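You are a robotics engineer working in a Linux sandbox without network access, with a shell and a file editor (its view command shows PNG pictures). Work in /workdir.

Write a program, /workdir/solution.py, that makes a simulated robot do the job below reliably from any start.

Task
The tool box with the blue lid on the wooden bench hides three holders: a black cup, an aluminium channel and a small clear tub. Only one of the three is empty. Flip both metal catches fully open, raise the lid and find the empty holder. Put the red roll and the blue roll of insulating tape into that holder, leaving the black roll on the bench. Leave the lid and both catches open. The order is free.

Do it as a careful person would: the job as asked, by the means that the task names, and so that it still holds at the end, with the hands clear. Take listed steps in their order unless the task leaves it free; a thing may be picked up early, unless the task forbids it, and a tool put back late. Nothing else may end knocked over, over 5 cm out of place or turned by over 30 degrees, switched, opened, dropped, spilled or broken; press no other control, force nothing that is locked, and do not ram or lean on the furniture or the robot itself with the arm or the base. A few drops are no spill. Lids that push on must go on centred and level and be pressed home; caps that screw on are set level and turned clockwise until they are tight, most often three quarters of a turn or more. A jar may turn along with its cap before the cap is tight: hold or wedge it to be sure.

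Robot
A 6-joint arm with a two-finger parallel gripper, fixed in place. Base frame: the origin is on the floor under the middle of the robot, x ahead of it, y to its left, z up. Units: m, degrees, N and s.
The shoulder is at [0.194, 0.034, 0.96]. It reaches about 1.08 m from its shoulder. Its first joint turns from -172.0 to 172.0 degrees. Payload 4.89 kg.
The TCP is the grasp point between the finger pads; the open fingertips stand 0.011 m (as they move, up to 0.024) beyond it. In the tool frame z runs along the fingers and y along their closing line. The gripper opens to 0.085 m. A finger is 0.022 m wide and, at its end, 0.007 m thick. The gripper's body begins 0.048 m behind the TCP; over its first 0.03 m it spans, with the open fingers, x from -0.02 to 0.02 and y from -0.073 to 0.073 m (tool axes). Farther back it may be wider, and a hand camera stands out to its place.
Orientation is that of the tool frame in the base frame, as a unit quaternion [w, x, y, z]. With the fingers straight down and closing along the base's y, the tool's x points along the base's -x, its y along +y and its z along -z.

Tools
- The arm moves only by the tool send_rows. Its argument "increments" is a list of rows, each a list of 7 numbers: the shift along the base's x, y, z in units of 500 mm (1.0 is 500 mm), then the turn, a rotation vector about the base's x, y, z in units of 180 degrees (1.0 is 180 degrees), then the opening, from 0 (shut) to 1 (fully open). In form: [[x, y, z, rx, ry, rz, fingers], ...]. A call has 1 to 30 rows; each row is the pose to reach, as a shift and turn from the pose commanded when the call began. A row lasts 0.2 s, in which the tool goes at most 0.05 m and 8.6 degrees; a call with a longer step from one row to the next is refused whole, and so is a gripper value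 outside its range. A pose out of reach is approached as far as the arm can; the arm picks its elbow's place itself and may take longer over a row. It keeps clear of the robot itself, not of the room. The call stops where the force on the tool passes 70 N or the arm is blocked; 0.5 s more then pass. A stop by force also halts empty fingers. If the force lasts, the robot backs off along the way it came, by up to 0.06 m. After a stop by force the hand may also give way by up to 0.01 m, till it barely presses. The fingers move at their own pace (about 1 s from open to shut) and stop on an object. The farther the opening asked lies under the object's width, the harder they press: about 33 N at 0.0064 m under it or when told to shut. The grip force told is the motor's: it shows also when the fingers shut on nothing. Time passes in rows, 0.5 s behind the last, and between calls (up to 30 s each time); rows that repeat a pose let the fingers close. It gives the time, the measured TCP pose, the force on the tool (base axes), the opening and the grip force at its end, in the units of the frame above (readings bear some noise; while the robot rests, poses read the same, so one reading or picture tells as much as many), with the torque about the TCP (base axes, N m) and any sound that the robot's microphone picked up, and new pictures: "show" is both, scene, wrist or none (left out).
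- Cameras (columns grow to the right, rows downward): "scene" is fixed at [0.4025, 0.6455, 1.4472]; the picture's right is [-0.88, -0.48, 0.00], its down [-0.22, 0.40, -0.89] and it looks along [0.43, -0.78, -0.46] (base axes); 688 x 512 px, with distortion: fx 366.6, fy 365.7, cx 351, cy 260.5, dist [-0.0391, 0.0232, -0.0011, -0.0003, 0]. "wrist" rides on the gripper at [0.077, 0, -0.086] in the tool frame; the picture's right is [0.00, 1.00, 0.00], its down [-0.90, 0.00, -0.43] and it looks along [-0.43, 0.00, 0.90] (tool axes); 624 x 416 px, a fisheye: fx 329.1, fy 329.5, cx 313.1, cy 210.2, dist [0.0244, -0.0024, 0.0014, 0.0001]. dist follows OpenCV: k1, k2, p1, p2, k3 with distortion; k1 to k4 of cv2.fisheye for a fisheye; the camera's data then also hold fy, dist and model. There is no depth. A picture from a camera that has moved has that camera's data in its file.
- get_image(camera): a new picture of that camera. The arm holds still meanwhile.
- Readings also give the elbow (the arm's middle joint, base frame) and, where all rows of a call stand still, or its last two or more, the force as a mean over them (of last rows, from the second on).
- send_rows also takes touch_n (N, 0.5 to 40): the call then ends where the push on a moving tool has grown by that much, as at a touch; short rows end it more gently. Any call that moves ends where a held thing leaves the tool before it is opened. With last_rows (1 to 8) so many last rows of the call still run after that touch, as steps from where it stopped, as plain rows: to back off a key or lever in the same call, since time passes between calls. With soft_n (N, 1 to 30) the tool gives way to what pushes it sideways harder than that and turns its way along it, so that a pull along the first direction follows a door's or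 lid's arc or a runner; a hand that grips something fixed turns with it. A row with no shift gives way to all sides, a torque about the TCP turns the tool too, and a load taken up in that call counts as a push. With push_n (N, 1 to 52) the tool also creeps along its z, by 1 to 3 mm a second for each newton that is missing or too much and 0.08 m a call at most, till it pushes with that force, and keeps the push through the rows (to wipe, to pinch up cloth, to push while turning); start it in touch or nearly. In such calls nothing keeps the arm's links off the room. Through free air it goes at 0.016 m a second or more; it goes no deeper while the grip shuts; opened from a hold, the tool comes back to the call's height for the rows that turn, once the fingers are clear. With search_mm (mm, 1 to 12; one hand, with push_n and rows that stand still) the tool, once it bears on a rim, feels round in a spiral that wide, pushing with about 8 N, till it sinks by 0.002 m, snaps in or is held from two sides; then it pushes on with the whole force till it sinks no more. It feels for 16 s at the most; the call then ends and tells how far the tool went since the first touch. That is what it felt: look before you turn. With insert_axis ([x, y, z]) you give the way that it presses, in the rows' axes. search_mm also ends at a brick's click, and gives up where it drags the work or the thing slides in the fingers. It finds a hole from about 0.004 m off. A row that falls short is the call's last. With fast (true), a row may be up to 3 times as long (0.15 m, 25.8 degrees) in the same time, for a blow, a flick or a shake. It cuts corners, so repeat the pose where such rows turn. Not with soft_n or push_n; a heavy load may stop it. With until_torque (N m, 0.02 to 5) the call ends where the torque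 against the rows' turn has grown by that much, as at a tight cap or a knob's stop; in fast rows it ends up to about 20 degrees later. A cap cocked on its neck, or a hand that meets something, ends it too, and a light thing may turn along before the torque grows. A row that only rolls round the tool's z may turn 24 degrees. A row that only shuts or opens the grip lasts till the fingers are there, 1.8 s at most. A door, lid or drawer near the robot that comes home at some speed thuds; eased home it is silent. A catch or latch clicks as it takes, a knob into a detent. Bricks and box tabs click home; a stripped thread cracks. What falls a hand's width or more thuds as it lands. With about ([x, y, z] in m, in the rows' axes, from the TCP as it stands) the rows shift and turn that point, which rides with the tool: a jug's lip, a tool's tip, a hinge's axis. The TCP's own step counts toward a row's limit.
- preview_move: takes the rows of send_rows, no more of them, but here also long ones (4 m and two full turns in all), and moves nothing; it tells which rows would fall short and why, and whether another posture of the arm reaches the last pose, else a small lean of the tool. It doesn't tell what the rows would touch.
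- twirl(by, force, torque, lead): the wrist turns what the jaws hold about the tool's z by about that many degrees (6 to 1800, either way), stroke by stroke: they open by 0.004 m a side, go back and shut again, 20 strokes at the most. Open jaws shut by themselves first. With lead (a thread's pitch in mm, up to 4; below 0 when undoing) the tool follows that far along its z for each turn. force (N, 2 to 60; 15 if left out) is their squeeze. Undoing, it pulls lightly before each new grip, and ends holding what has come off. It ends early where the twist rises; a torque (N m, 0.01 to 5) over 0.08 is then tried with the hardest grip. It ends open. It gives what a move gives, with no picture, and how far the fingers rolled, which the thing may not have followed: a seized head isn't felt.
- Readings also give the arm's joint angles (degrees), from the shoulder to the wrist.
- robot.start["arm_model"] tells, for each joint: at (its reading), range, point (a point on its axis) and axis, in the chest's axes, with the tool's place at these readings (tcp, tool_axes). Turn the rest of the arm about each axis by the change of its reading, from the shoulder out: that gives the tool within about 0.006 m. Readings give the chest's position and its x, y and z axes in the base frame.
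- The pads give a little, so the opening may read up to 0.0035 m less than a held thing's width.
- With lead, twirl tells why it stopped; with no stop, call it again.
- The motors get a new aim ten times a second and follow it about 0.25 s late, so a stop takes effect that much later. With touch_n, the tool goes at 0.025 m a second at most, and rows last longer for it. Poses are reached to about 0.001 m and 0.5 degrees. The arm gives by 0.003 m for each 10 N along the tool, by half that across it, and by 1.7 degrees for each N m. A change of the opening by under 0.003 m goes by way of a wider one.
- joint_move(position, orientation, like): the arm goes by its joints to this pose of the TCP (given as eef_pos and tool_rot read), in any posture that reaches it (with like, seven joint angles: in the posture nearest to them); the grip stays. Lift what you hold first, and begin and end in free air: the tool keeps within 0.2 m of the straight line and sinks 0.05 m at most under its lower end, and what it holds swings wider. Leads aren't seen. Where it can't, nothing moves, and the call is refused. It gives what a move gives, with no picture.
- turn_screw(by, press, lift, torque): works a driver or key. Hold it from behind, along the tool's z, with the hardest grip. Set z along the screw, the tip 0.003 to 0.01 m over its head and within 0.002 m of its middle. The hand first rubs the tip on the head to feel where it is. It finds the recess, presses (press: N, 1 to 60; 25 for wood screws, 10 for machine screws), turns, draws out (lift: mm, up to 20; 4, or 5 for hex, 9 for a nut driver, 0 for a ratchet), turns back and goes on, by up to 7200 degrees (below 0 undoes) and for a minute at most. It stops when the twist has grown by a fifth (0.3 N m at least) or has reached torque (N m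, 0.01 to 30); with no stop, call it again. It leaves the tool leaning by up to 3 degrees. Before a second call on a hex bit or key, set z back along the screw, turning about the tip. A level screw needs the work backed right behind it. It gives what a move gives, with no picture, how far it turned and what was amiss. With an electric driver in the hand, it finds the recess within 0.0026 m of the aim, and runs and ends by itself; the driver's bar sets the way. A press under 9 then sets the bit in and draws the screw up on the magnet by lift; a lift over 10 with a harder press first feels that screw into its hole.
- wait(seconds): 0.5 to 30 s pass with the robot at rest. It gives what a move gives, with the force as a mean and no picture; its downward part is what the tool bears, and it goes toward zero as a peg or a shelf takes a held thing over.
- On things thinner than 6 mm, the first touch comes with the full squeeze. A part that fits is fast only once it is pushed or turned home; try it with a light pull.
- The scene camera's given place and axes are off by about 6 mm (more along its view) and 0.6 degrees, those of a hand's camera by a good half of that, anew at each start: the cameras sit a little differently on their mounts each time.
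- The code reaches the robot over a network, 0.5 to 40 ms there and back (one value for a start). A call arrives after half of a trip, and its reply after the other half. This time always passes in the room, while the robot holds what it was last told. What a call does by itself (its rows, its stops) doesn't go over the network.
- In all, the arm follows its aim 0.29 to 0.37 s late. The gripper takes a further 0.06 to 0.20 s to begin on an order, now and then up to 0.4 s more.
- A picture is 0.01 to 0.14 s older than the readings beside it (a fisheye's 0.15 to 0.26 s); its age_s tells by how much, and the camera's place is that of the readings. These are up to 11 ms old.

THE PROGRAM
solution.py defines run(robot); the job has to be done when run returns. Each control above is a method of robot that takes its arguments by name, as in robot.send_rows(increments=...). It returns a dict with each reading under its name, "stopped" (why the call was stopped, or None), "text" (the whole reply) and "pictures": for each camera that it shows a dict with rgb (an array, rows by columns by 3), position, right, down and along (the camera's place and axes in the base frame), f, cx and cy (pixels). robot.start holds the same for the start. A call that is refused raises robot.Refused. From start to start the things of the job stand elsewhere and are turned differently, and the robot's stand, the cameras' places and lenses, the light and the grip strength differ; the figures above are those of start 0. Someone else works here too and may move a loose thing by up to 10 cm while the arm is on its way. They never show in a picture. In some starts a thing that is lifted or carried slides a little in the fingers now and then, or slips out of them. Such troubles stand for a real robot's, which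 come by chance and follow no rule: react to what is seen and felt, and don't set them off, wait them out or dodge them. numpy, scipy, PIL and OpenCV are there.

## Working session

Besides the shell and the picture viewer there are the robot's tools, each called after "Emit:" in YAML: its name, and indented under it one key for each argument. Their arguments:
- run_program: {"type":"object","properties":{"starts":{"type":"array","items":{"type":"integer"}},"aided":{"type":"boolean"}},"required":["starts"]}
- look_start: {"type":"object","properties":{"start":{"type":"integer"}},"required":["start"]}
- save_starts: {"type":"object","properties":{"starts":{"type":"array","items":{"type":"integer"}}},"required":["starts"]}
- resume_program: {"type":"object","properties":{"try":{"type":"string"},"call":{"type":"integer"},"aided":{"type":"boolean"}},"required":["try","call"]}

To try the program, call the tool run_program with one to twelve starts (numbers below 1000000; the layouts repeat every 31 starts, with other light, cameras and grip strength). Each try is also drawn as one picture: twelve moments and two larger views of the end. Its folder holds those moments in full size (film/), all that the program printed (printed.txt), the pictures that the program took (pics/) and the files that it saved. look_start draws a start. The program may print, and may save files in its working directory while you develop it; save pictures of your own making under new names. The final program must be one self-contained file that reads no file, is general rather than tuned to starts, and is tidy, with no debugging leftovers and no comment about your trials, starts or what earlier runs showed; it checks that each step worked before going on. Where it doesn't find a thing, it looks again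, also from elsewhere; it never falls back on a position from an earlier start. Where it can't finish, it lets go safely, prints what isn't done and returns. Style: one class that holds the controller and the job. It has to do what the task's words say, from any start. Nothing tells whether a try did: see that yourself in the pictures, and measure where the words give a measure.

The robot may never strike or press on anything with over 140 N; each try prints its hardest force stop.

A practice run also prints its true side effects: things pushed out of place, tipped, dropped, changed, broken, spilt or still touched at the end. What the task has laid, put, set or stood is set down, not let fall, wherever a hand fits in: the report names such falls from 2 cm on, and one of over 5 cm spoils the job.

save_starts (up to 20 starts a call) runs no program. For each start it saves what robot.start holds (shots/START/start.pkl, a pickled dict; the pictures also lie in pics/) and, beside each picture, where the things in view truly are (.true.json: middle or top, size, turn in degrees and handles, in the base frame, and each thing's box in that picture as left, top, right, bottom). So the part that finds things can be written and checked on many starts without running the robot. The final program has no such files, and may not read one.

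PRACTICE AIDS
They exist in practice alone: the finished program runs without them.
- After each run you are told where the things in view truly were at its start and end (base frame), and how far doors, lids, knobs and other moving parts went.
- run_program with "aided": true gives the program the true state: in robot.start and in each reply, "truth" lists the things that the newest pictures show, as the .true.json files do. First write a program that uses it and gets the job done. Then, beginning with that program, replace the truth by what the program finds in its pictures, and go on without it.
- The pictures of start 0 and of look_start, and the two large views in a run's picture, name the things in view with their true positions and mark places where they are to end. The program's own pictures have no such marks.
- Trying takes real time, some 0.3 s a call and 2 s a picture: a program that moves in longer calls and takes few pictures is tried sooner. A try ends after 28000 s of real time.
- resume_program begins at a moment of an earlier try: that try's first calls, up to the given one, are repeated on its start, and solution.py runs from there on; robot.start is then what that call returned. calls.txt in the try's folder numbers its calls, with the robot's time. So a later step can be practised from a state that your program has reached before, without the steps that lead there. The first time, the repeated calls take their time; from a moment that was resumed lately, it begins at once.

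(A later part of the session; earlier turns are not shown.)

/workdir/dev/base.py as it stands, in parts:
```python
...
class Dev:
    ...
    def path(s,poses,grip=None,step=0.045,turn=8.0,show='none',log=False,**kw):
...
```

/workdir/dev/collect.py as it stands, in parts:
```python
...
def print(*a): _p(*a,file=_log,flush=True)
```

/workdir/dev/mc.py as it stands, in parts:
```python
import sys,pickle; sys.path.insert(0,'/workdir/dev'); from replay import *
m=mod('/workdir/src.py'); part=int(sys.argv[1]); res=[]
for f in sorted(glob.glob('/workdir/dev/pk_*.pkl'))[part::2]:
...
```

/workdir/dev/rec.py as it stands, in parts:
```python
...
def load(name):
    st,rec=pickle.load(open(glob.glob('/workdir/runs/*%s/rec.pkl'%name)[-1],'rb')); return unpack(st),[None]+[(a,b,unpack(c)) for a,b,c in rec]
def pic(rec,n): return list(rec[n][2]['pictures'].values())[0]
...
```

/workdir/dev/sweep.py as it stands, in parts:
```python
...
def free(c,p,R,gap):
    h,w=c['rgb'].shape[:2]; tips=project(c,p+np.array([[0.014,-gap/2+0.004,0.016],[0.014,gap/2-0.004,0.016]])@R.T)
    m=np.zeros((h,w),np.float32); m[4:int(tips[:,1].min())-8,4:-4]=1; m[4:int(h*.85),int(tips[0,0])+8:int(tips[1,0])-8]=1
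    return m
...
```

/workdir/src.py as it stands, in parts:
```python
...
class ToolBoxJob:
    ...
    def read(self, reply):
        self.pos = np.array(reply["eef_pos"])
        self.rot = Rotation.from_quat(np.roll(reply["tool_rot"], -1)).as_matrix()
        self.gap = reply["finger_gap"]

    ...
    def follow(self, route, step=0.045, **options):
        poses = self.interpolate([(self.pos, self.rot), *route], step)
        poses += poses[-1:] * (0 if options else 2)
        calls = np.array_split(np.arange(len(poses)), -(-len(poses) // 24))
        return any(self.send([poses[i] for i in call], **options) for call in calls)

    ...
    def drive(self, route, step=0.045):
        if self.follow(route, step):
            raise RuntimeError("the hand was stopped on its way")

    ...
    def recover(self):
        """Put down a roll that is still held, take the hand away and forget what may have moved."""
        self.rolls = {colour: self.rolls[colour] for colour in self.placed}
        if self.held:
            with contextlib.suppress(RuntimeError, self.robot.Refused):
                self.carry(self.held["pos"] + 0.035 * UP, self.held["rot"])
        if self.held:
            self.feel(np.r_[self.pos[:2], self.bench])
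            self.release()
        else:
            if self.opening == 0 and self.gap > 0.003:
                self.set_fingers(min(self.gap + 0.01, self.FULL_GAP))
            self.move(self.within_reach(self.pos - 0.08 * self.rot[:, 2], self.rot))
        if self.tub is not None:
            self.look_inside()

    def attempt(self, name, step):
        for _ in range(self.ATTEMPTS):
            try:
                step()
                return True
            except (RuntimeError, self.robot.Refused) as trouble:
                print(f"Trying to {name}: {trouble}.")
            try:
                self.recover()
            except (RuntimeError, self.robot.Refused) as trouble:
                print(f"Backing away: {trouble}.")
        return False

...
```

Emit:
run_program:
  starts: [227,239,241,217,228,230,237,238,240,247,219,246]

```text
start 227: the program ran to its end; ended at 331 s after 186 calls; force stops 0; side effects: none; picture: runs/020_start227/film.png
truly, at the start (base frame, m): left tool box catch middle [0.454, 0.569, 0.951], turned to 0.0 degrees (shut 0.0, open 100.0); right tool box catch middle [0.597, 0.426, 0.951], turned to 0.0 degrees (shut 0.0, open 100.0); tool box lid middle [0.592, 0.564, 0.986], turned to -0.0 degrees (shut 0.0, open 105.0); insulating tape middle [0.83, 0.528, 0.859], turned -124.0 degrees; insulating tape middle [0.926, 0.289, 0.859], turned 116.0 degrees
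truly, at the end (base frame, m): left tool box catch middle [0.44, 0.554, 0.913], turned to 100.0 degrees (shut 0.0, open 100.0); right tool box catch middle [0.582, 0.412, 0.913], turned to 100.0 degrees (shut 0.0, open 100.0); tool box lid middle [0.704, 0.676, 1.024], turned to 105.0 degrees (shut 0.0, open 105.0); insulating tape middle [0.564, 0.592, 0.867], turned -102.0 degrees; spare parts box middle [0.538, 0.621, 0.884], turned -45.0 degrees; insulating tape middle [0.51, 0.648, 0.867], turned 144.0 degrees; tool box middle [0.594, 0.567, 0.896], turned -45.0 degrees; fifty millimetre setting block middle [0.683, 0.527, 0.883], turned -45.0 degrees; sorting cup middle [0.683, 0.527, 0.886], turned -45.0 degrees; blue plastic cap middle [0.629, 0.467, 0.861], turned -45.0 degrees; aluminium channel middle [0.629, 0.467, 0.86], turned -45.0 degrees; bench scale tare button middle [0.338, 0.77, 0.869], slid to -0.0 (shut 0.0, open 0.002); insulating tape middle [0.841, 0.418, 0.859], turned -45.0 degrees
truly, parts that move: left tool box catch turns from 0 (shut) to 100 (open) degrees: 0 at the start, 0 to 100 on the way, 100 at the end; right tool box catch turns from 0 (shut) to 100 (open) degrees: 0 at the start, 0 to 100 on the way, 100 at the end; tool box lid turns from 0 (shut) to 105 (open) degrees: -0 at the start, -0 to 105 on the way, 105 at the end; bench scale tare button slides from 0 (shut) to 2 (open) mm: -0 at the start, -0 to -0 on the way, -0 at the end; spray cleaner trigger turns from 0 (shut) to 20 (open) degrees: -0 at the start, -0 to -0 on the way, -0 at the end; left side bench drawer slides from 0 (shut) to 415 (open) mm: 0 at the start, 0 to 0 on the way, 0 at the end; right side bench drawer slides from 0 (shut) to 415 (open) mm: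 0 at the start, 0 to 0 on the way, 0 at the end
Both rolls lie in the tub; the lid and both catches are open.

start 239: the program ran to its end; ended at 318 s after 158 calls; force stops 0; side effects: none; picture: runs/020_start239/film.png
truly, at the start (base frame, m): left tool box catch middle [0.573, 0.431, 0.951], turned to 0.0 degrees (shut 0.0, open 100.0); right tool box catch middle [0.573, 0.229, 0.951], turned to 0.0 degrees (shut 0.0, open 100.0); tool box lid middle [0.667, 0.33, 0.986], turned to -0.0 degrees (shut 0.0, open 105.0); insulating tape middle [0.826, 0.083, 0.859], turned 80.0 degrees; insulating tape middle [0.893, -0.123, 0.859], turned -48.0 degrees
truly, at the end (base frame, m): left tool box catch middle [0.552, 0.431, 0.913], turned to 100.0 degrees (shut 0.0, open 100.0); right tool box catch middle [0.552, 0.23, 0.913], turned to 100.0 degrees (shut 0.0, open 100.0); tool box lid middle [0.825, 0.33, 1.024], turned to 105.0 degrees (shut 0.0, open 105.0); insulating tape middle [0.669, 0.372, 0.867], turned -102.0 degrees; spare parts box middle [0.67, 0.408, 0.884], turned -90.0 degrees; insulating tape middle [0.67, 0.447, 0.867], turned 0.0 degrees; tool box middle [0.67, 0.33, 0.896], turned -90.0 degrees; fifty millimetre setting block middle [0.705, 0.24, 0.883], turned -90.0 degrees; sorting cup middle [0.705, 0.24, 0.886], turned -90.0 degrees; blue plastic cap middle [0.624, 0.235, 0.861], turned -90.0 degrees; aluminium channel middle [0.624, 0.235, 0.86], turned -90.0 degrees; insulating tape middle [0.74, 0.05, 0.859], turned -90.0 degrees; green plastic cap middle [0.955, 0.328, 0.859], turned -98.0 degrees; green plastic cap middle [0.949, 0.265, 0.859], turned -77.0 degrees; bench scale tare button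 middle [0.634, 0.655, 0.869], slid to -0.0 (shut 0.0, open 0.002)
truly, parts that move: left tool box catch turns from 0 (shut) to 100 (open) degrees: 0 at the start, 0 to 100 on the way, 100 at the end; right tool box catch turns from 0 (shut) to 100 (open) degrees: 0 at the start, 0 to 100 on the way, 100 at the end; tool box lid turns from 0 (shut) to 105 (open) degrees: -0 at the start, -0 to 105 on the way, 105 at the end; bench scale tare button slides from 0 (shut) to 2 (open) mm: -0 at the start, -0 to -0 on the way, -0 at the end; spray cleaner trigger turns from 0 (shut) to 20 (open) degrees: -0 at the start, -0 to -0 on the way, -0 at the end; right side bench drawer slides from 0 (shut) to 415 (open) mm: 0 at the start, 0 to 0 on the way, 0 at the end
Both rolls lie in the tub; the lid and both catches are open.

start 241: the program ran to its end; ended at 333 s after 184 calls; force stops 0; side effects: none; picture: runs/020_start241/film.png
truly, at the start (base frame, m): left tool box catch middle [0.454, 0.498, 0.951], turned to 0.0 degrees (shut 0.0, open 100.0); right tool box catch middle [0.597, 0.355, 0.951], turned to 0.0 degrees (shut 0.0, open 100.0); tool box lid middle [0.592, 0.493, 0.986], turned to -0.0 degrees (shut 0.0, open 105.0); insulating tape middle [0.88, 0.441, 0.859], turned -111.0 degrees; insulating tape middle [0.772, 0.206, 0.859], turned 38.0 degrees
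truly, at the end (base frame, m): left tool box catch middle [0.44, 0.483, 0.913], turned to 100.0 degrees (shut 0.0, open 100.0); right tool box catch middle [0.582, 0.341, 0.913], turned to 100.0 degrees (shut 0.0, open 100.0); tool box lid middle [0.704, 0.605, 1.024], turned to 105.0 degrees (shut 0.0, open 105.0); insulating tape middle [0.568, 0.524, 0.867], turned 62.0 degrees; spare parts box middle [0.54, 0.55, 0.884], turned -45.0 degrees; insulating tape middle [0.513, 0.578, 0.867], turned 63.0 degrees; tool box middle [0.594, 0.495, 0.896], turned -45.0 degrees; fifty millimetre setting block middle [0.683, 0.456, 0.883], turned -45.0 degrees; sorting cup middle [0.683, 0.456, 0.886], turned -45.0 degrees; blue plastic cap middle [0.629, 0.396, 0.861], turned -45.0 degrees; aluminium channel middle [0.629, 0.396, 0.86], turned -45.0 degrees; bench scale tare button middle [0.339, 0.699, 0.869], slid to -0.0 (shut 0.0, open 0.002); insulating tape middle [0.841, 0.346, 0.859], turned -45.0 degrees
truly, parts that move: left tool box catch turns from 0 (shut) to 100 (open) degrees: 0 at the start, 0 to 100 on the way, 100 at the end; right tool box catch turns from 0 (shut) to 100 (open) degrees: 0 at the start, 0 to 100 on the way, 100 at the end; tool box lid turns from 0 (shut) to 105 (open) degrees: -0 at the start, -0 to 105 on the way, 105 at the end; bench scale tare button slides from 0 (shut) to 2 (open) mm: -0 at the start, -0 to -0 on the way, -0 at the end; spray cleaner trigger turns from 0 (shut) to 20 (open) degrees: -0 at the start, -0 to -0 on the way, -0 at the end; right side bench drawer slides from 0 (shut) to 415 (open) mm: 0 at the start, 0 to 0 on the way, 0 at the end; left side bench drawer slides from 0 (shut) to 415 (open) mm: 0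 at the start, 0 to 0 on the way, 0 at the end
Trying to put the red roll into the tub: the fingers did not close on the roll.
Both rolls lie in the tub; the lid and both catches are open.

start 217: the program ran to its end; ended at 312 s after 180 calls; force stops 0; side effects: none; picture: runs/020_start217/film.png
truly, at the start (base frame, m): left tool box catch middle [0.673, 0.031, 0.951], turned to 0.0 degrees (shut 0.0, open 100.0); right tool box catch middle [0.673, -0.171, 0.951], turned to 0.0 degrees (shut 0.0, open 100.0); tool box lid middle [0.767, -0.07, 0.986], turned to -0.0 degrees (shut 0.0, open 105.0); insulating tape middle [0.683, -0.546, 0.859], turned 174.0 degrees; insulating tape middle [0.951, -0.514, 0.859], turned -129.0 degrees
truly, at the end (base frame, m): left tool box catch middle [0.652, 0.03, 0.913], turned to 100.0 degrees (shut 0.0, open 100.0); right tool box catch middle [0.652, -0.171, 0.913], turned to 100.0 degrees (shut 0.0, open 100.0); tool box lid middle [0.925, -0.07, 1.024], turned to 105.0 degrees (shut 0.0, open 105.0); insulating tape middle [0.768, -0.026, 0.867], turned -164.0 degrees; spare parts box middle [0.77, 0.01, 0.884], turned -90.0 degrees; insulating tape middle [0.77, 0.048, 0.867], turned -113.0 degrees; tool box middle [0.77, -0.07, 0.896], turned -90.0 degrees; fifty millimetre setting block middle [0.805, -0.16, 0.883], turned -90.0 degrees; sorting cup middle [0.805, -0.16, 0.886], turned -90.0 degrees; blue plastic cap middle [0.725, -0.165, 0.861], turned -90.0 degrees; aluminium channel middle [0.724, -0.165, 0.86], turned -90.0 degrees; bench scale tare button middle [0.734, 0.255, 0.869], slid to -0.0 (shut 0.0, open 0.002); yellow plastic cap middle [1.053, 0.027, 0.859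], turned -91.0 degrees; insulating tape middle [0.84, -0.35, 0.859], turned -90.0 degrees
truly, parts that move: left tool box catch turns from 0 (shut) to 100 (open) degrees: 0 at the start, 0 to 100 on the way, 100 at the end; right tool box catch turns from 0 (shut) to 100 (open) degrees: 0 at the start, 0 to 100 on the way, 100 at the end; tool box lid turns from 0 (shut) to 105 (open) degrees: -0 at the start, -0 to 105 on the way, 105 at the end; bench scale tare button slides from 0 (shut) to 2 (open) mm: -0 at the start, -0 to -0 on the way, -0 at the end; spray cleaner trigger turns from 0 (shut) to 20 (open) degrees: -0 at the start, -0 to -0 on the way, -0 at the end; left side bench drawer slides from 0 (shut) to 415 (open) mm: 0 at the start, 0 to 0 on the way, 0 at the end; right side bench drawer slides from 0 (shut) to 415 (open) mm: 0 at the start, 0 to 0 on the way, 0 at the end
Trying to get the red roll within easy reach: the fingers did not close on the roll.
Both rolls lie in the tub; the lid and both catches are open.

start 228: the program ran to its end; ended at 342 s after 188 calls; force stops 0; side effects: none; picture: runs/020_start228/film.png
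truly, at the start (base frame, m): left tool box catch middle [0.454, 0.568, 0.951], turned to 0.0 degrees (shut 0.0, open 100.0); right tool box catch middle [0.597, 0.426, 0.951], turned to 0.0 degrees (shut 0.0, open 100.0); tool box lid middle [0.592, 0.564, 0.986], turned to -0.0 degrees (shut 0.0, open 105.0); insulating tape middle [0.841, 0.23, 0.859], turned 136.0 degrees; insulating tape middle [1.027, 0.341, 0.859], turned 64.0 degrees
truly, at the end (base frame, m): left tool box catch middle [0.439, 0.554, 0.913], turned to 100.0 degrees (shut 0.0, open 100.0); right tool box catch middle [0.582, 0.411, 0.913], turned to 100.0 degrees (shut 0.0, open 100.0); tool box lid middle [0.704, 0.675, 1.024], turned to 105.0 degrees (shut 0.0, open 105.0); insulating tape middle [0.519, 0.641, 0.867], turned 178.0 degrees; spare parts box middle [0.545, 0.615, 0.884], turned -45.0 degrees; insulating tape middle [0.573, 0.588, 0.867], turned 65.0 degrees; tool box middle [0.594, 0.566, 0.896], turned -45.0 degrees; fifty millimetre setting block middle [0.682, 0.527, 0.883], turned -45.0 degrees; sorting cup middle [0.682, 0.527, 0.886], turned -45.0 degrees; blue plastic cap middle [0.629, 0.466, 0.861], turned -45.0 degrees; aluminium channel middle [0.629, 0.466, 0.86], turned -45.0 degrees; insulating tape middle [0.841, 0.417, 0.859], turned -45.0 degrees; bench scale tare button middle [0.339, 0.77, 0.869], slid to -0.0 (shut 0.0, open 0.002)
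truly, parts that move: left tool box catch turns from 0 (shut) to 100 (open) degrees: 0 at the start, 0 to 100 on the way, 100 at the end; right tool box catch turns from 0 (shut) to 100 (open) degrees: 0 at the start, 0 to 100 on the way, 100 at the end; tool box lid turns from 0 (shut) to 105 (open) degrees: -0 at the start, -0 to 105 on the way, 105 at the end; spray cleaner trigger turns from 0 (shut) to 20 (open) degrees: -0 at the start, -0 to -0 on the way, -0 at the end; left side bench drawer slides from 0 (shut) to 415 (open) mm: 0 at the start, 0 to 0 on the way, 0 at the end; bench scale tare button slides from 0 (shut) to 2 (open) mm: -0 at the start, -0 to -0 on the way, -0 at the end; right side bench drawer slides from 0 (shut) to 415 (open) mm: 0 at the start, 0 to 0 on the way, 0 at the end
Both rolls lie in the tub; the lid and both catches are open.

start 230: the program ran to its end; ended at 332 s after 186 calls; force stops 0; side effects: none; picture: runs/020_start230/film.png
truly, at the start (base frame, m): left tool box catch middle [0.489, 0.533, 0.951], turned to 0.0 degrees (shut 0.0, open 100.0); right tool box catch middle [0.632, 0.391, 0.951], turned to 0.0 degrees (shut 0.0, open 100.0); tool box lid middle [0.627, 0.529, 0.986], turned to -0.0 degrees (shut 0.0, open 105.0); insulating tape middle [0.825, 0.217, 0.859], turned 176.0 degrees; insulating tape middle [0.998, 0.372, 0.859], turned -30.0 degrees
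truly, at the end (base frame, m): left tool box catch middle [0.474, 0.519, 0.913], turned to 100.0 degrees (shut 0.0, open 100.0); right tool box catch middle [0.617, 0.376, 0.913], turned to 100.0 degrees (shut 0.0, open 100.0); tool box lid middle [0.738, 0.64, 1.024], turned to 105.0 degrees (shut 0.0, open 105.0); insulating tape middle [0.6, 0.561, 0.867], turned -152.0 degrees; spare parts box middle [0.574, 0.586, 0.884], turned -45.0 degrees; insulating tape middle [0.547, 0.615, 0.867], turned -28.0 degrees; tool box middle [0.629, 0.531, 0.896], turned -45.0 degrees; fifty millimetre setting block middle [0.717, 0.492, 0.883], turned -45.0 degrees; sorting cup middle [0.717, 0.492, 0.886], turned -45.0 degrees; blue plastic cap middle [0.666, 0.433, 0.861], turned -45.0 degrees; aluminium channel middle [0.664, 0.431, 0.86], turned -45.0 degrees; bench scale tare button middle [0.374, 0.735, 0.869], slid to -0.0 (shut 0.0, open 0.002); insulating tape middle [0.877, 0.382, 0.859], turned -45.0 degrees
truly, parts that move: left tool box catch turns from 0 (shut) to 100 (open) degrees: 0 at the start, 0 to 100 on the way, 100 at the end; right tool box catch turns from 0 (shut) to 100 (open) degrees: 0 at the start, 0 to 100 on the way, 100 at the end; tool box lid turns from 0 (shut) to 105 (open) degrees: -0 at the start, -0 to 105 on the way, 105 at the end; bench scale tare button slides from 0 (shut) to 2 (open) mm: -0 at the start, -0 to -0 on the way, -0 at the end; spray cleaner trigger turns from 0 (shut) to 20 (open) degrees: -0 at the start, -0 to -0 on the way, -0 at the end; left side bench drawer slides from 0 (shut) to 415 (open) mm: 0 at the start, 0 to 0 on the way, 0 at the end; right side bench drawer slides from 0 (shut) to 415 (open) mm: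 0 at the start, 0 to 0 on the way, 0 at the end
Both rolls lie in the tub; the lid and both catches are open.

start 237: the program ran to its end; ended at 369 s after 215 calls; force stops 0; side effects: none; picture: runs/020_start237/film.png
truly, at the start (base frame, m): left tool box catch middle [0.419, 0.533, 0.951], turned to 0.0 degrees (shut 0.0, open 100.0); right tool box catch middle [0.561, 0.39, 0.951], turned to 0.0 degrees (shut 0.0, open 100.0); tool box lid middle [0.557, 0.528, 0.986], turned to -0.0 degrees (shut 0.0, open 105.0); insulating tape middle [0.701, 0.287, 0.859], turned -144.0 degrees; insulating tape middle [1.008, 0.346, 0.859], turned -65.0 degrees
truly, at the end (base frame, m): left tool box catch middle [0.405, 0.52, 0.913], turned to 100.0 degrees (shut 0.0, open 100.0); right tool box catch middle [0.546, 0.377, 0.913], turned to 100.0 degrees (shut 0.0, open 100.0); tool box lid middle [0.67, 0.64, 1.024], turned to 105.0 degrees (shut 0.0, open 105.0); insulating tape middle [0.532, 0.56, 0.867], turned -96.0 degrees; spare parts box middle [0.508, 0.585, 0.884], turned -46.0 degrees; insulating tape middle [0.482, 0.614, 0.867], turned -47.0 degrees; tool box middle [0.56, 0.531, 0.896], turned -45.0 degrees; fifty millimetre setting block middle [0.648, 0.492, 0.883], turned -45.0 degrees; sorting cup middle [0.648, 0.492, 0.886], turned -45.0 degrees; blue plastic cap middle [0.594, 0.432, 0.861], turned -45.0 degrees; aluminium channel middle [0.594, 0.432, 0.86], turned -45.0 degrees; bench scale tare button middle [0.303, 0.735, 0.869], slid to -0.0 (shut 0.0, open 0.002); insulating tape middle [0.806, 0.382, 0.859], turned -45.0 degrees
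truly, parts that move: left tool box catch turns from 0 (shut) to 100 (open) degrees: 0 at the start, 0 to 100 on the way, 100 at the end; right tool box catch turns from 0 (shut) to 100 (open) degrees: 0 at the start, 0 to 100 on the way, 100 at the end; tool box lid turns from 0 (shut) to 105 (open) degrees: -0 at the start, -0 to 105 on the way, 105 at the end; spray cleaner trigger turns from 0 (shut) to 20 (open) degrees: -0 at the start, -0 to -0 on the way, -0 at the end; right side bench drawer slides from 0 (shut) to 415 (open) mm: 0 at the start, 0 to 0 on the way, 0 at the end; left side bench drawer slides from 0 (shut) to 415 (open) mm: 0 at the start, 0 to 0 on the way, 0 at the end; bench scale tare button slides from 0 (shut) to 2 (open) mm: -0 at the start, -0 to -0 on the way, -0 at the end
Trying to get the red roll within easy reach: the roll slipped out of the fingers.
Both rolls lie in the tub; the lid and both catches are open.

start 238: the program ran to its end; ended at 342 s after 188 calls; force stops 0; side effects: none; picture: runs/020_start238/film.png
truly, at the start (base frame, m): left tool box catch middle [0.454, 0.568, 0.951], turned to 0.0 degrees (shut 0.0, open 100.0); right tool box catch middle [0.597, 0.426, 0.951], turned to 0.0 degrees (shut 0.0, open 100.0); tool box lid middle [0.592, 0.564, 0.986], turned to -0.0 degrees (shut 0.0, open 105.0); insulating tape middle [0.808, 0.334, 0.859], turned -35.0 degrees; insulating tape middle [0.929, 0.387, 0.859], turned -155.0 degrees
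truly, at the end (base frame, m): left tool box catch middle [0.439, 0.554, 0.913], turned to 100.0 degrees (shut 0.0, open 100.0); right tool box catch middle [0.581, 0.411, 0.913], turned to 100.0 degrees (shut 0.0, open 100.0); tool box lid middle [0.704, 0.675, 1.024], turned to 105.0 degrees (shut 0.0, open 105.0); insulating tape middle [0.516, 0.646, 0.867], turned -21.0 degrees; spare parts box middle [0.542, 0.619, 0.884], turned -45.0 degrees; insulating tape middle [0.57, 0.592, 0.867], turned -152.0 degrees; tool box middle [0.594, 0.566, 0.896], turned -45.0 degrees; fifty millimetre setting block middle [0.682, 0.527, 0.883], turned -45.0 degrees; sorting cup middle [0.682, 0.527, 0.886], turned -45.0 degrees; blue plastic cap middle [0.629, 0.466, 0.861], turned -45.0 degrees; aluminium channel middle [0.628, 0.466, 0.86], turned -45.0 degrees; insulating tape middle [0.841, 0.417, 0.859], turned -45.0 degrees; bench scale tare button middle [0.339, 0.77, 0.869], slid to -0.0 (shut 0.0, open 0.002)
truly, parts that move: left tool box catch turns from 0 (shut) to 100 (open) degrees: 0 at the start, 0 to 100 on the way, 100 at the end; right tool box catch turns from 0 (shut) to 100 (open) degrees: 0 at the start, 0 to 100 on the way, 100 at the end; tool box lid turns from 0 (shut) to 105 (open) degrees: -0 at the start, -0 to 105 on the way, 105 at the end; spray cleaner trigger turns from 0 (shut) to 20 (open) degrees: -0 at the start, -0 to -0 on the way, -0 at the end; left side bench drawer slides from 0 (shut) to 415 (open) mm: 0 at the start, 0 to 0 on the way, 0 at the end; bench scale tare button slides from 0 (shut) to 2 (open) mm: -0 at the start, -0 to -0 on the way, -0 at the end; right side bench drawer slides from 0 (shut) to 415 (open) mm: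 0 at the start, 0 to 0 on the way, 0 at the end
Both rolls lie in the tub; the lid and both catches are open.

start 240: the program ran to its end; ended at 349 s after 204 calls; force stops 0; side effects: none; picture: runs/020_start240/film.png
truly, at the start (base frame, m): left tool box catch middle [0.454, 0.498, 0.951], turned to 0.0 degrees (shut 0.0, open 100.0); right tool box catch middle [0.597, 0.355, 0.951], turned to 0.0 degrees (shut 0.0, open 100.0); tool box lid middle [0.592, 0.493, 0.986], turned to -0.0 degrees (shut 0.0, open 105.0); insulating tape middle [0.975, 0.307, 0.859], turned -21.0 degrees; insulating tape middle [0.89, 0.14, 0.859], turned 83.0 degrees
truly, at the end (base frame, m): left tool box catch middle [0.439, 0.483, 0.913], turned to 100.0 degrees (shut 0.0, open 100.0); right tool box catch middle [0.581, 0.34, 0.913], turned to 100.0 degrees (shut 0.0, open 100.0); tool box lid middle [0.703, 0.605, 1.024], turned to 105.0 degrees (shut 0.0, open 105.0); insulating tape middle [0.516, 0.571, 0.867], turned 13.0 degrees; spare parts box middle [0.543, 0.546, 0.884], turned -45.0 degrees; insulating tape middle [0.572, 0.519, 0.867], turned 113.0 degrees; tool box middle [0.594, 0.495, 0.896], turned -45.0 degrees; fifty millimetre setting block middle [0.682, 0.456, 0.883], turned -45.0 degrees; sorting cup middle [0.682, 0.456, 0.886], turned -45.0 degrees; blue plastic cap middle [0.629, 0.396, 0.861], turned -45.0 degrees; aluminium channel middle [0.628, 0.396, 0.86], turned -45.0 degrees; bench scale tare button middle [0.338, 0.699, 0.869], slid to -0.0 (shut 0.0, open 0.002); insulating tape middle [0.841, 0.347, 0.859], turned -45.0 degrees
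truly, parts that move: left tool box catch turns from 0 (shut) to 100 (open) degrees: 0 at the start, 0 to 100 on the way, 100 at the end; right tool box catch turns from 0 (shut) to 100 (open) degrees: 0 at the start, 0 to 100 on the way, 100 at the end; tool box lid turns from 0 (shut) to 105 (open) degrees: -0 at the start, -0 to 105 on the way, 105 at the end; spray cleaner trigger turns from 0 (shut) to 20 (open) degrees: -0 at the start, -0 to -0 on the way, -0 at the end; left side bench drawer slides from 0 (shut) to 415 (open) mm: 0 at the start, 0 to 0 on the way, 0 at the end; bench scale tare button slides from 0 (shut) to 2 (open) mm: -0 at the start, -0 to -0 on the way, -0 at the end; right side bench drawer slides from 0 (shut) to 415 (open) mm: 0 at the start, 0 to 0 on the way, 0 at the end
Trying to put the blue roll into the tub: the fingers did not close on the roll.
Both rolls lie in the tub; the lid and both catches are open.

start 247: the program ran to its end; ended at 326 s after 184 calls; force stops 0; side effects: none; picture: runs/020_start247/film.png
truly, at the start (base frame, m): left tool box catch middle [0.454, 0.498, 0.951], turned to 0.0 degrees (shut 0.0, open 100.0); right tool box catch middle [0.597, 0.355, 0.951], turned to 0.0 degrees (shut 0.0, open 100.0); tool box lid middle [0.592, 0.493, 0.986], turned to -0.0 degrees (shut 0.0, open 105.0); insulating tape middle [0.91, 0.151, 0.859], turned 4.0 degrees; insulating tape middle [0.959, 0.342, 0.859], turned -113.0 degrees
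truly, at the end (base frame, m): left tool box catch middle [0.439, 0.484, 0.913], turned to 100.0 degrees (shut 0.0, open 100.0); right tool box catch middle [0.581, 0.341, 0.913], turned to 100.0 degrees (shut 0.0, open 100.0); tool box lid middle [0.704, 0.605, 1.024], turned to 105.0 degrees (shut 0.0, open 105.0); insulating tape middle [0.595, 0.516, 0.867], turned 31.0 degrees; spare parts box middle [0.57, 0.543, 0.884], turned -45.0 degrees; insulating tape middle [0.543, 0.571, 0.867], turned -97.0 degrees; tool box middle [0.594, 0.495, 0.896], turned -45.0 degrees; fifty millimetre setting block middle [0.682, 0.456, 0.883], turned -45.0 degrees; sorting cup middle [0.682, 0.456, 0.886], turned -45.0 degrees; blue plastic cap middle [0.629, 0.397, 0.861], turned -45.0 degrees; aluminium channel middle [0.629, 0.396, 0.86], turned -45.0 degrees; insulating tape middle [0.841, 0.347, 0.859], turned -45.0 degrees; bench scale tare button middle [0.338, 0.699, 0.869], slid to -0.0 (shut 0.0, open 0.002)
truly, parts that move: left tool box catch turns from 0 (shut) to 100 (open) degrees: 0 at the start, 0 to 100 on the way, 100 at the end; right tool box catch turns from 0 (shut) to 100 (open) degrees: 0 at the start, 0 to 100 on the way, 100 at the end; tool box lid turns from 0 (shut) to 105 (open) degrees: -0 at the start, -0 to 105 on the way, 105 at the end; spray cleaner trigger turns from 0 (shut) to 20 (open) degrees: -0 at the start, -0 to -0 on the way, -0 at the end; left side bench drawer slides from 0 (shut) to 415 (open) mm: 0 at the start, 0 to 0 on the way, 0 at the end; bench scale tare button slides from 0 (shut) to 2 (open) mm: -0 at the start, -0 to -0 on the way, -0 at the end; right side bench drawer slides from 0 (shut) to 415 (open) mm: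 0 at the start, 0 to 0 on the way, 0 at the end
Both rolls lie in the tub; the lid and both catches are open.

start 219: the program ran to its end; ended at 308 s after 158 calls; force stops 0; side effects: none; picture: runs/020_start219/film.png
truly, at the start (base frame, m): left tool box catch middle [0.623, 0.381, 0.951], turned to 0.0 degrees (shut 0.0, open 100.0); right tool box catch middle [0.623, 0.179, 0.951], turned to 0.0 degrees (shut 0.0, open 100.0); tool box lid middle [0.717, 0.28, 0.986], turned to -0.0 degrees (shut 0.0, open 105.0); insulating tape middle [0.88, -0.02, 0.859], turned 79.0 degrees; insulating tape middle [0.864, -0.187, 0.859], turned -21.0 degrees
truly, at the end (base frame, m): left tool box catch middle [0.602, 0.381, 0.913], turned to 100.0 degrees (shut 0.0, open 100.0); right tool box catch middle [0.602, 0.179, 0.913], turned to 100.0 degrees (shut 0.0, open 100.0); tool box lid middle [0.875, 0.28, 1.024], turned to 105.0 degrees (shut 0.0, open 105.0); insulating tape middle [0.721, 0.318, 0.867], turned 106.0 degrees; spare parts box middle [0.721, 0.356, 0.884], turned -90.0 degrees; insulating tape middle [0.721, 0.394, 0.867], turned 23.0 degrees; tool box middle [0.72, 0.28, 0.896], turned -90.0 degrees; fifty millimetre setting block middle [0.755, 0.19, 0.883], turned -90.0 degrees; sorting cup middle [0.755, 0.19, 0.886], turned -90.0 degrees; blue plastic cap middle [0.675, 0.185, 0.861], turned -90.0 degrees; aluminium channel middle [0.674, 0.185, 0.86], turned -90.0 degrees; insulating tape middle [0.79, 0.0, 0.859], turned -90.0 degrees; bench scale tare button middle [0.684, 0.605, 0.869], slid to -0.0 (shut 0.0, open 0.002)
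truly, parts that move: left tool box catch turns from 0 (shut) to 100 (open) degrees: 0 at the start, 0 to 100 on the way, 100 at the end; right tool box catch turns from 0 (shut) to 100 (open) degrees: 0 at the start, 0 to 100 on the way, 100 at the end; tool box lid turns from 0 (shut) to 105 (open) degrees: -0 at the start, -0 to 105 on the way, 105 at the end; spray cleaner trigger turns from 0 (shut) to 20 (open) degrees: -0 at the start, -0 to -0 on the way, -0 at the end; right side bench drawer slides from 0 (shut) to 415 (open) mm: 0 at the start, 0 to 0 on the way, 0 at the end; left side bench drawer slides from 0 (shut) to 415 (open) mm: 0 at the start, 0 to 0 on the way, 0 at the end; bench scale tare button slides from 0 (shut) to 2 (open) mm: -0 at the start, -0 to -0 on the way, -0 at the end
Both rolls lie in the tub; the lid and both catches are open.

start 246: the program ran to its end; ended at 286 s after 154 calls; force stops 0; side effects: none; picture: runs/020_start246/film.png
truly, at the start (base frame, m): left tool box catch middle [0.419, 0.533, 0.951], turned to 0.0 degrees (shut 0.0, open 100.0); right tool box catch middle [0.561, 0.39, 0.951], turned to 0.0 degrees (shut 0.0, open 100.0); tool box lid middle [0.557, 0.528, 0.986], turned to -0.0 degrees (shut 0.0, open 105.0); insulating tape middle [0.677, 0.305, 0.859], turned 0.0 degrees; insulating tape middle [0.856, 0.247, 0.859], turned -175.0 degrees
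truly, at the end (base frame, m): left tool box catch middle [0.404, 0.518, 0.913], turned to 100.0 degrees (shut 0.0, open 100.0); right tool box catch middle [0.546, 0.375, 0.913], turned to 100.0 degrees (shut 0.0, open 100.0); tool box lid middle [0.668, 0.64, 1.024], turned to 105.0 degrees (shut 0.0, open 105.0); insulating tape middle [0.526, 0.56, 0.867], turned 72.0 degrees; spare parts box middle [0.502, 0.585, 0.884], turned -44.0 degrees; insulating tape middle [0.474, 0.613, 0.867], turned -147.0 degrees; tool box middle [0.558, 0.53, 0.896], turned -45.0 degrees; fifty millimetre setting block middle [0.647, 0.491, 0.883], turned -45.0 degrees; sorting cup middle [0.647, 0.491, 0.886], turned -45.0 degrees; blue plastic cap middle [0.593, 0.431, 0.861], turned -45.0 degrees; aluminium channel middle [0.593, 0.431, 0.86], turned -45.0 degrees; bench scale tare button middle [0.303, 0.735, 0.869], slid to -0.0 (shut 0.0, open 0.002); insulating tape middle [0.806, 0.382, 0.859], turned -45.0 degrees
truly, parts that move: left tool box catch turns from 0 (shut) to 100 (open) degrees: 0 at the start, 0 to 100 on the way, 100 at the end; right tool box catch turns from 0 (shut) to 100 (open) degrees: 0 at the start, 0 to 100 on the way, 100 at the end; tool box lid turns from 0 (shut) to 105 (open) degrees: -0 at the start, -0 to 105 on the way, 105 at the end; spray cleaner trigger turns from 0 (shut) to 20 (open) degrees: -0 at the start, -0 to -0 on the way, -0 at the end; right side bench drawer slides from 0 (shut) to 415 (open) mm: 0 at the start, 0 to 0 on the way, 0 at the end; left side bench drawer slides from 0 (shut) to 415 (open) mm: 0 at the start, 0 to 0 on the way, 0 at the end; bench scale tare button slides from 0 (shut) to 2 (open) mm: -0 at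 the start, -0 to -0 on the way, -0 at the end
Both rolls lie in the tub; the lid and both catches are open.
```

```bash
cd /workdir && grep -l -E "leant|hardest press" runs/020*/log.txt; python - <<'EOF'
import sys; sys.path.insert(0,'dev'); from rec import *
for d in sorted(glob.glob('runs/01[2-5]_*')+glob.glob('runs/019_*')+glob.glob('runs/02*')):
    st,rec=pickle.load(open(d+'/rec.pkl','rb')); T=[]
    for n,(kind,kw,rep) in enumerate(rec):
        s=rep.get('state')
        if s and s['tub'] is not None:
            z=((s['tub'][0]-s['box'][0])+1j*(s['tub'][1]-s['box'][1]))*np.exp(-1j*s['box'][2]); t=(round(z.real,3),round(z.imag,3),round(np.degrees(s['tub'][2]-s['box'][2])))
            if not T or np.abs(np.subtract(t[:2],T[-1][1][:2])).max()>0.004: T.append((n+1,t))
    if len(T)>1 or abs(T[0][1][0]+0.091)>0.008 or abs(T[0][1][1]-0.075)>0.008: print(d[5:],int(d.split('start')[1])%31,[(n,tuple(map(float,t))) for n,t in T])
EOF
```

```text
013_start75 13 [(112, (-0.09, 0.075, 0.0)), (154, (-0.09, 0.069, 0.0))]
014_start70 8 [(80, (-0.064, 0.035, -1.0))]
014_start74 12 [(80, (-0.091, 0.075, 0.0)), (122, (-0.09, 0.071, 0.0))]
014_start79 17 [(80, (-0.091, 0.075, 0.0)), (163, (-0.091, 0.079, 0.0))]
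015_start88 26 [(80, (-0.091, 0.076, 0.0)), (127, (-0.091, 0.081, 0.0))]
020_start217 0 [(108, (-0.091, 0.075, 0.0)), (160, (-0.091, 0.08, 0.0))]
020_start227 10 [(112, (-0.09, 0.075, 0.0)), (166, (-0.091, 0.079, 0.0))]
020_start228 11 [(116, (-0.09, 0.075, 0.0)), (168, (-0.09, 0.069, 0.0))]
020_start239 22 [(80, (-0.091, 0.075, 0.0)), (138, (-0.091, 0.079, 0.0))]
020_start240 23 [(112, (-0.09, 0.075, 0.0)), (184, (-0.09, 0.071, 1.0))]
020_start246 29 [(80, (-0.09, 0.075, 0.0)), (134, (-0.092, 0.079, 1.0))]
020_start247 30 [(112, (-0.074, 0.05, 0.0))]
```

```bash
cd /workdir && sed -n '1,60p;96,135p;160,232p' src.py && python - <<'EOF'
import ast,re
src=open('src.py').read(); t=ast.parse(src); c=[n for n in t.body if isinstance(n,ast.ClassDef)][0]
names=[n.name for n in c.body if isinstance(n,ast.FunctionDef)]+[x.id for n in c.body if isinstance(n,ast.Assign) for x in ast.walk(n.targets[0]) if isinstance(x,ast.Name)]
print('unused members',[n for n in names if not re.search(r'\.%s\b'%n,src)])
for f in c.body:
    if isinstance(f,ast.FunctionDef):
        st={x.id for x in ast.walk(f) if isinstance(x,ast.Name) and isinstance(x.ctx,ast.Store)}|{a.arg for a in f.args.args}; ld={x.id for x in ast.walk(f) if isinstance(x,ast.Name) and isinstance(x.ctx,ast.Load)}
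        if st-ld-{'_','self'}: print(f.name,st-ld)
print([l.strip() for l in src.split('\n') if '#' in l and '-----' not in l])
EOF
```

```text
"""Open the tool box and put the red and the blue roll of tape into its empty holder."""

import contextlib
import itertools

import cv2
import numpy as np
from scipy import ndimage
from scipy.optimize import least_squares
from scipy.spatial.distance import cdist
from scipy.spatial.transform import Rotation

UP = np.array([0.0, 0.0, 1.0])


class ToolBoxJob:
    """The controller and the job.

    Lengths are in m and angles in radians. The box's frame has its origin on the bench under
    the middle of the hinge; u runs from the catches to the hinge, v to the left and h up.
    A step that fails raises RuntimeError and is begun again with a fresh look.
    """

    ATTEMPTS = 6
    COLOURS = ("red", "blue")

    # The arm and the hand.
    UPPER_ARM, FOREARM, SIDE_OFFSET, WRIST_LENGTH, TOOL_LENGTH = 0.425, 0.392, 0.134, 0.1, 0.242
    REACH, LINK_RADIUS = 0.805, 0.05
    SPIN_LIMIT = np.radians(171)
    FULL_GAP, FINGERTIP = 0.085, 0.024
    CAMERA, CAMERA_TILT = np.array([0.077, 0.0, -0.086]), np.radians(25.5)

    # The things. An outline is a half depth, a half length, a corner radius and a height.
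    USUAL_BENCH = 0.85
    LID, MIDDLE = (0.086, 0.177, 0.015, 0.14), -0.0912
    BODY, LIP = (0.089, 0.179, 0.015, 0.094), (-0.18, 0.001)
    CATCH_V, CATCH_PIVOT, TAB_U = 0.101, (-0.182, 0.073), -0.199
    TAB_SHUT, TAB_OPEN = 0.1209, 0.0666
    TUB, TUB_FLOOR, TUB_SEAT = (0.045, 0.081, 0.02, 0.064), 0.008, 0.037
    ROLL_RADIUS, CORE_RADIUS, ROLL_HEIGHT = 0.031, 0.0208, 0.019

    # A roll is held by its wall, with one finger in its hole, across its outside, or, when it
    # stands on its edge, across its faces.
    WALL_GRIP = dict(gap=0.017, opening=0.034, tip=0.024, offsets=(-0.022, 0.022), tilts=(5, 12))
    OUTER_GRIP = dict(gap=0.061, opening=0.08, tip=0.019, offsets=(0.0,), tilts=(5, 15, 25, 32, 39, 46))
    FACE_GRIP = dict(gap=0.018, opening=0.032, offsets=(-0.018, 0.0, 0.018))

    def __init__(self, robot):
        self.robot = robot
        self.read(robot.start)
        self.shoulder = np.add(robot.start["chest position"], robot.start["arm_model"]["point"][0])
        self.opening = self.FULL_GAP
        self.mount = np.zeros(6)
        self.bench = self.seen_bench = self.USUAL_BENCH
        self.bench_felt = self.lid_open = False
        self.box = self.tub = self.held = None
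        self.roll_side = -1
        self.rolls, self.last_seen, self.placed = {}, {}, {}
        self.clutter, self.blocked_grips = np.empty((0, 3)), []
        z = self.heading(yaw) * np.sin(tilt) - UP * np.cos(tilt)
        return np.column_stack([x, np.cross(z, x), z])

    def roll_axes(self, axis):
        """A frame whose z is a roll's axis."""
        return Rotation.align_vectors([axis], [UP])[0].as_matrix()

    def bearing(self, pos):
        return np.arctan2(*(pos - self.shoulder)[1::-1])

    def arm(self, pos, z):
        """The forearm's end seen from the shoulder, the tool's x with the last joint at zero, and the elbow's axis."""
        wrist = pos - self.TOOL_LENGTH * z - self.shoulder
        turn = np.arctan2(wrist[1], wrist[0]) - np.arcsin(min(1, self.SIDE_OFFSET / np.hypot(*wrist[:2])))
        side = self.heading(turn + np.pi / 2)
        ahead = self.unit(np.cross(z, side))
        return wrist - self.WRIST_LENGTH * ahead - self.SIDE_OFFSET * side, -ahead, side

    def links(self, pos, z):
        """Points along the middle of the forearm and of the wrist's two links."""
        end, back, side = self.arm(pos, z)
        stretch = np.linalg.norm(end)
        along = min(self.FOREARM, (stretch ** 2 + self.FOREARM ** 2 - self.UPPER_ARM ** 2) / (2 * stretch))
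        forearm = (np.cross(end, side) * np.sqrt(self.FOREARM ** 2 - along ** 2) - end * along) / stretch
        return self.shoulder + end + np.r_[np.linspace(0, forearm, 12), np.linspace(-0.02 * side, 0.12 * side, 6),
                                           self.SIDE_OFFSET * side - np.linspace(-0.015 * back, 0.11 * back, 6)]

    def spin(self, pos, rot):
        """The angle of the last joint at a pose."""
        zero = self.arm(pos, rot[:, 2])[1]
        return np.arctan2(rot[:, 0] @ np.cross(rot[:, 2], zero), rot[:, 0] @ zero)

    def spun(self, pos, z, spin):
        """The orientation with the fingers along z and the last joint at spin."""
        zero = self.arm(pos, z)[1]
        x = zero * np.cos(spin) + np.cross(z, zero) * np.sin(spin)
        return np.column_stack([x, np.cross(z, x), z])

    def reaches(self, pos, rot):
        return np.linalg.norm(self.arm(pos, rot[:, 2])[0]) < self.REACH
        return poses

    def send(self, poses, **options):
        """Run one row for each pose; tell whether the call was stopped."""
        rows = [[*((pos - self.pos) / 0.5), *(Rotation.from_matrix(rot @ self.rot.T).as_rotvec() / np.pi),
                 self.opening / self.FULL_GAP] for pos, rot in poses]
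        reply = self.robot.send_rows(increments=np.array(rows).tolist(), **options)
        self.read(reply)
        if self.held and self.gap < self.held["gap"] - 0.008:
            self.last_seen[self.held["colour"]], self.held = self.pos, None
            raise RuntimeError("the roll slipped out of the fingers")
        return bool(reply["stopped"])

    def follow(self, route, step=0.045, **options):
        poses = self.interpolate([(self.pos, self.rot), *route], step)
        poses += poses[-1:] * (0 if options else 2)
        calls = np.array_split(np.arange(len(poses)), -(-len(poses) // 24))
        return any(self.send([poses[i] for i in call], **options) for call in calls)

    def move(self, *points, step=0.045):
        """Go through points without turning the hand."""
        self.drive([(p, self.rot) for p in points], step)

    def feel(self, *points, force=3, step=0.004):
        """Go slowly through points; tell whether the hand stopped at a touch."""
        return self.follow([(p, self.rot) for p in points], step, touch_n=force)

    def trace(self, shifts):
        """Go through small shifts (u, h) from where the hand is, one row for each."""
        if self.send([(self.pos + u * self.heading(self.box[2]) + h * UP, self.rot) for u, h in shifts]):
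            raise RuntimeError("the hand was stopped on its way")

    def set_fingers(self, opening):
        if opening != self.opening:
            self.opening = opening
            self.send([(self.pos, self.rot)] * 3)

    def drive(self, route, step=0.045):
        if self.follow(route, step):
            raise RuntimeError("the hand was stopped on its way")

    def room(self, poses, cloud):
        return min(self.clearance(*pose, cloud, self.gap, self.held) for pose in poses)

    def route(self, start, goal, cloud):
        """The lowest route between two poses that keeps clear of a cloud of points."""
        enough, options = min(0.02, self.room([start, goal], cloud)) - 0.002, []
        for level in min(start[0][2], goal[0][2]) + np.array([0, 0.03, 0.06, 0.085, 0.11, 0.15, 0.2, 0.26, 0.33]):
            route = [(self.within_reach(np.r_[pos[:2], level], rot), rot)
                     for pos, rot in (start, goal) if pos[2] < level] + [goal]
            room = self.room(self.interpolate([start, *route], 0.02), cloud)
            if room >= enough:
                return route
            options.append((room, route))
        return max(options, key=lambda option: option[0])[1]

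    def travel(self, pos, rot):
        """Go to a pose, keeping clear of all that is known."""
        self.drive(self.route((self.pos, self.rot), (pos, rot), self.obstacles(self.lid_open)))

    def carry(self, pos, rot):
        """Lift the held roll and take it to a pose as low as can be: round the lid rather than over it."""
        cloud, start, goal = self.obstacles(self.lid_open), (self.pos + 0.035 * UP, self.rot), (pos, rot)
        routes = [[start, *self.route(start, goal, cloud)]]
        for (u, h), end in itertools.product(((-0.11, 0.07), (-0.17, 0.07), (-0.11, 0.13)), (start, goal)):
            beside = self.point(self.box, u, 0.28 * self.roll_side, h)
            beside = beside, self.spun(beside, end[1][:, 2], self.spin(*end))
            if self.reaches(*beside) and self.room([beside], cloud) > 0.02:
                routes.append([start, *self.route(start, beside, cloud), *self.route(beside, goal, cloud)])

        def cost(route):
            poses = self.interpolate(route, 0.02)
            return sum((p[2] - self.bench) ** 3 for p, _ in poses) - 10 * min(self.room(poses, cloud), 0.018)
unused members ['__init__']
['# The arm and the hand.', '# The things. An outline is a half depth, a half length, a corner radius and a height.', '# A roll is held by its wall, with one finger in its hole, across its outside, or, when it', '# stands on its edge, across its faces.', '# The middle (x, y, z) and the half sizes of each block, and the radius of its edges along z.', '# A roll held across its faces is set down leaning far over, so that it tips flat.']
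```

```bash
cd /workdir && python - <<'EOF'
s=open('/workdir/src.py').read()
def rep(a,b,n=1):
    global s
    assert s.count(a)==n,(s.count(a),a); s=s.replace(a,b)
rep('''    def drive(self, route, step=0.045):
        if self.follow(route, step):
            raise RuntimeError("the hand was stopped on its way")

    def room(self, poses, cloud):
''','''    def room(self, poses, cloud):
        """The least clearance over some poses, with the fingers as they are."""
''')
rep('''    def move(self, *points, step=0.045):
''','''    def drive(self, route, step=0.045):
        """Follow a route that should be free."""
        if self.follow(route, step):
            raise RuntimeError("the hand was stopped on its way")

    def move(self, *points, step=0.045):
''')
rep('''    def follow(self, route, step=0.045, **options):
''','''    def follow(self, route, step, **options):
        """Go along a route of poses; tell whether the hand was stopped."""
''')
rep('''    # stands on its edge, across its faces.
''','''    # stands on its edge, across its faces. The hand's tilts are in degrees.
''')
rep('''        self.robot = robot
''','''        self.robot = robot
        self.troubles = (RuntimeError, ValueError, robot.Refused)
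''')
rep('contextlib.suppress(RuntimeError, self.robot.Refused)','contextlib.suppress(*self.troubles)')
rep('except (RuntimeError, self.robot.Refused) as trouble','except self.troubles as trouble',2)
rep('''    def attempt(self, name, step):
''','''    def attempt(self, name, step):
        """Try a step several times; tell whether it was done."""
''')
open('/workdir/src.py','w').write(s)
EOF
awk 'length>120{print NR": "length}' src.py; cp src.py solution.py; cp src.py dev/src_v4_final.py; python -c "import solution"; tail -52 solution.py; rm -rf __pycache__
```

```text
            with contextlib.suppress(*self.troubles):
                self.carry(self.held["pos"] + 0.035 * UP, self.held["rot"])
        if self.held:
            self.feel(np.r_[self.pos[:2], self.bench])
            self.release()
        else:
            if self.opening == 0 and self.gap > 0.003:
                self.set_fingers(min(self.gap + 0.01, self.FULL_GAP))
            self.move(self.within_reach(self.pos - 0.08 * self.rot[:, 2], self.rot))
        if self.tub is not None:
            self.look_inside()

    def attempt(self, name, step):
        """Try a step several times; tell whether it was done."""
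        for _ in range(self.ATTEMPTS):
            try:
                step()
                return True
            except self.troubles as trouble:
                print(f"Trying to {name}: {trouble}.")
            try:
                self.recover()
            except self.troubles as trouble:
                print(f"Backing away: {trouble}.")
        return False

    def finish(self):
        """Take a last look, and fetch again a roll that has not stayed in the tub."""
        views = self.look_around_tub()
        for colour in [colour for colour in self.COLOURS if not self.check_stowed(views, colour)]:
            self.stow(colour)

    def run(self):
        steps = [("find the tool box", self.find_box),
                 ("open the right catch", lambda: self.open_catch(-1)),
                 ("open the left catch", lambda: self.open_catch(1)),
                 ("get the red roll within easy reach", lambda: self.make_handy("red")),
                 ("get the blue roll within easy reach", lambda: self.make_handy("blue")),
                 ("raise the lid", self.raise_lid),
                 ("find the empty holder", self.find_empty_holder),
                 ("put the red roll into the tub", lambda: self.stow("red")),
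                 ("put the blue roll into the tub", lambda: self.stow("blue")),
                 ("check the result", self.finish)]
        for done, (name, step) in enumerate(steps):
            if not self.attempt(name, step):
                print("Not done:", "; ".join(name for name, _ in steps[done:]) + ".")
                return
        print("Both rolls lie in the tub; the lid and both catches are open.")


def run(robot):
    ToolBoxJob(robot).run()
```

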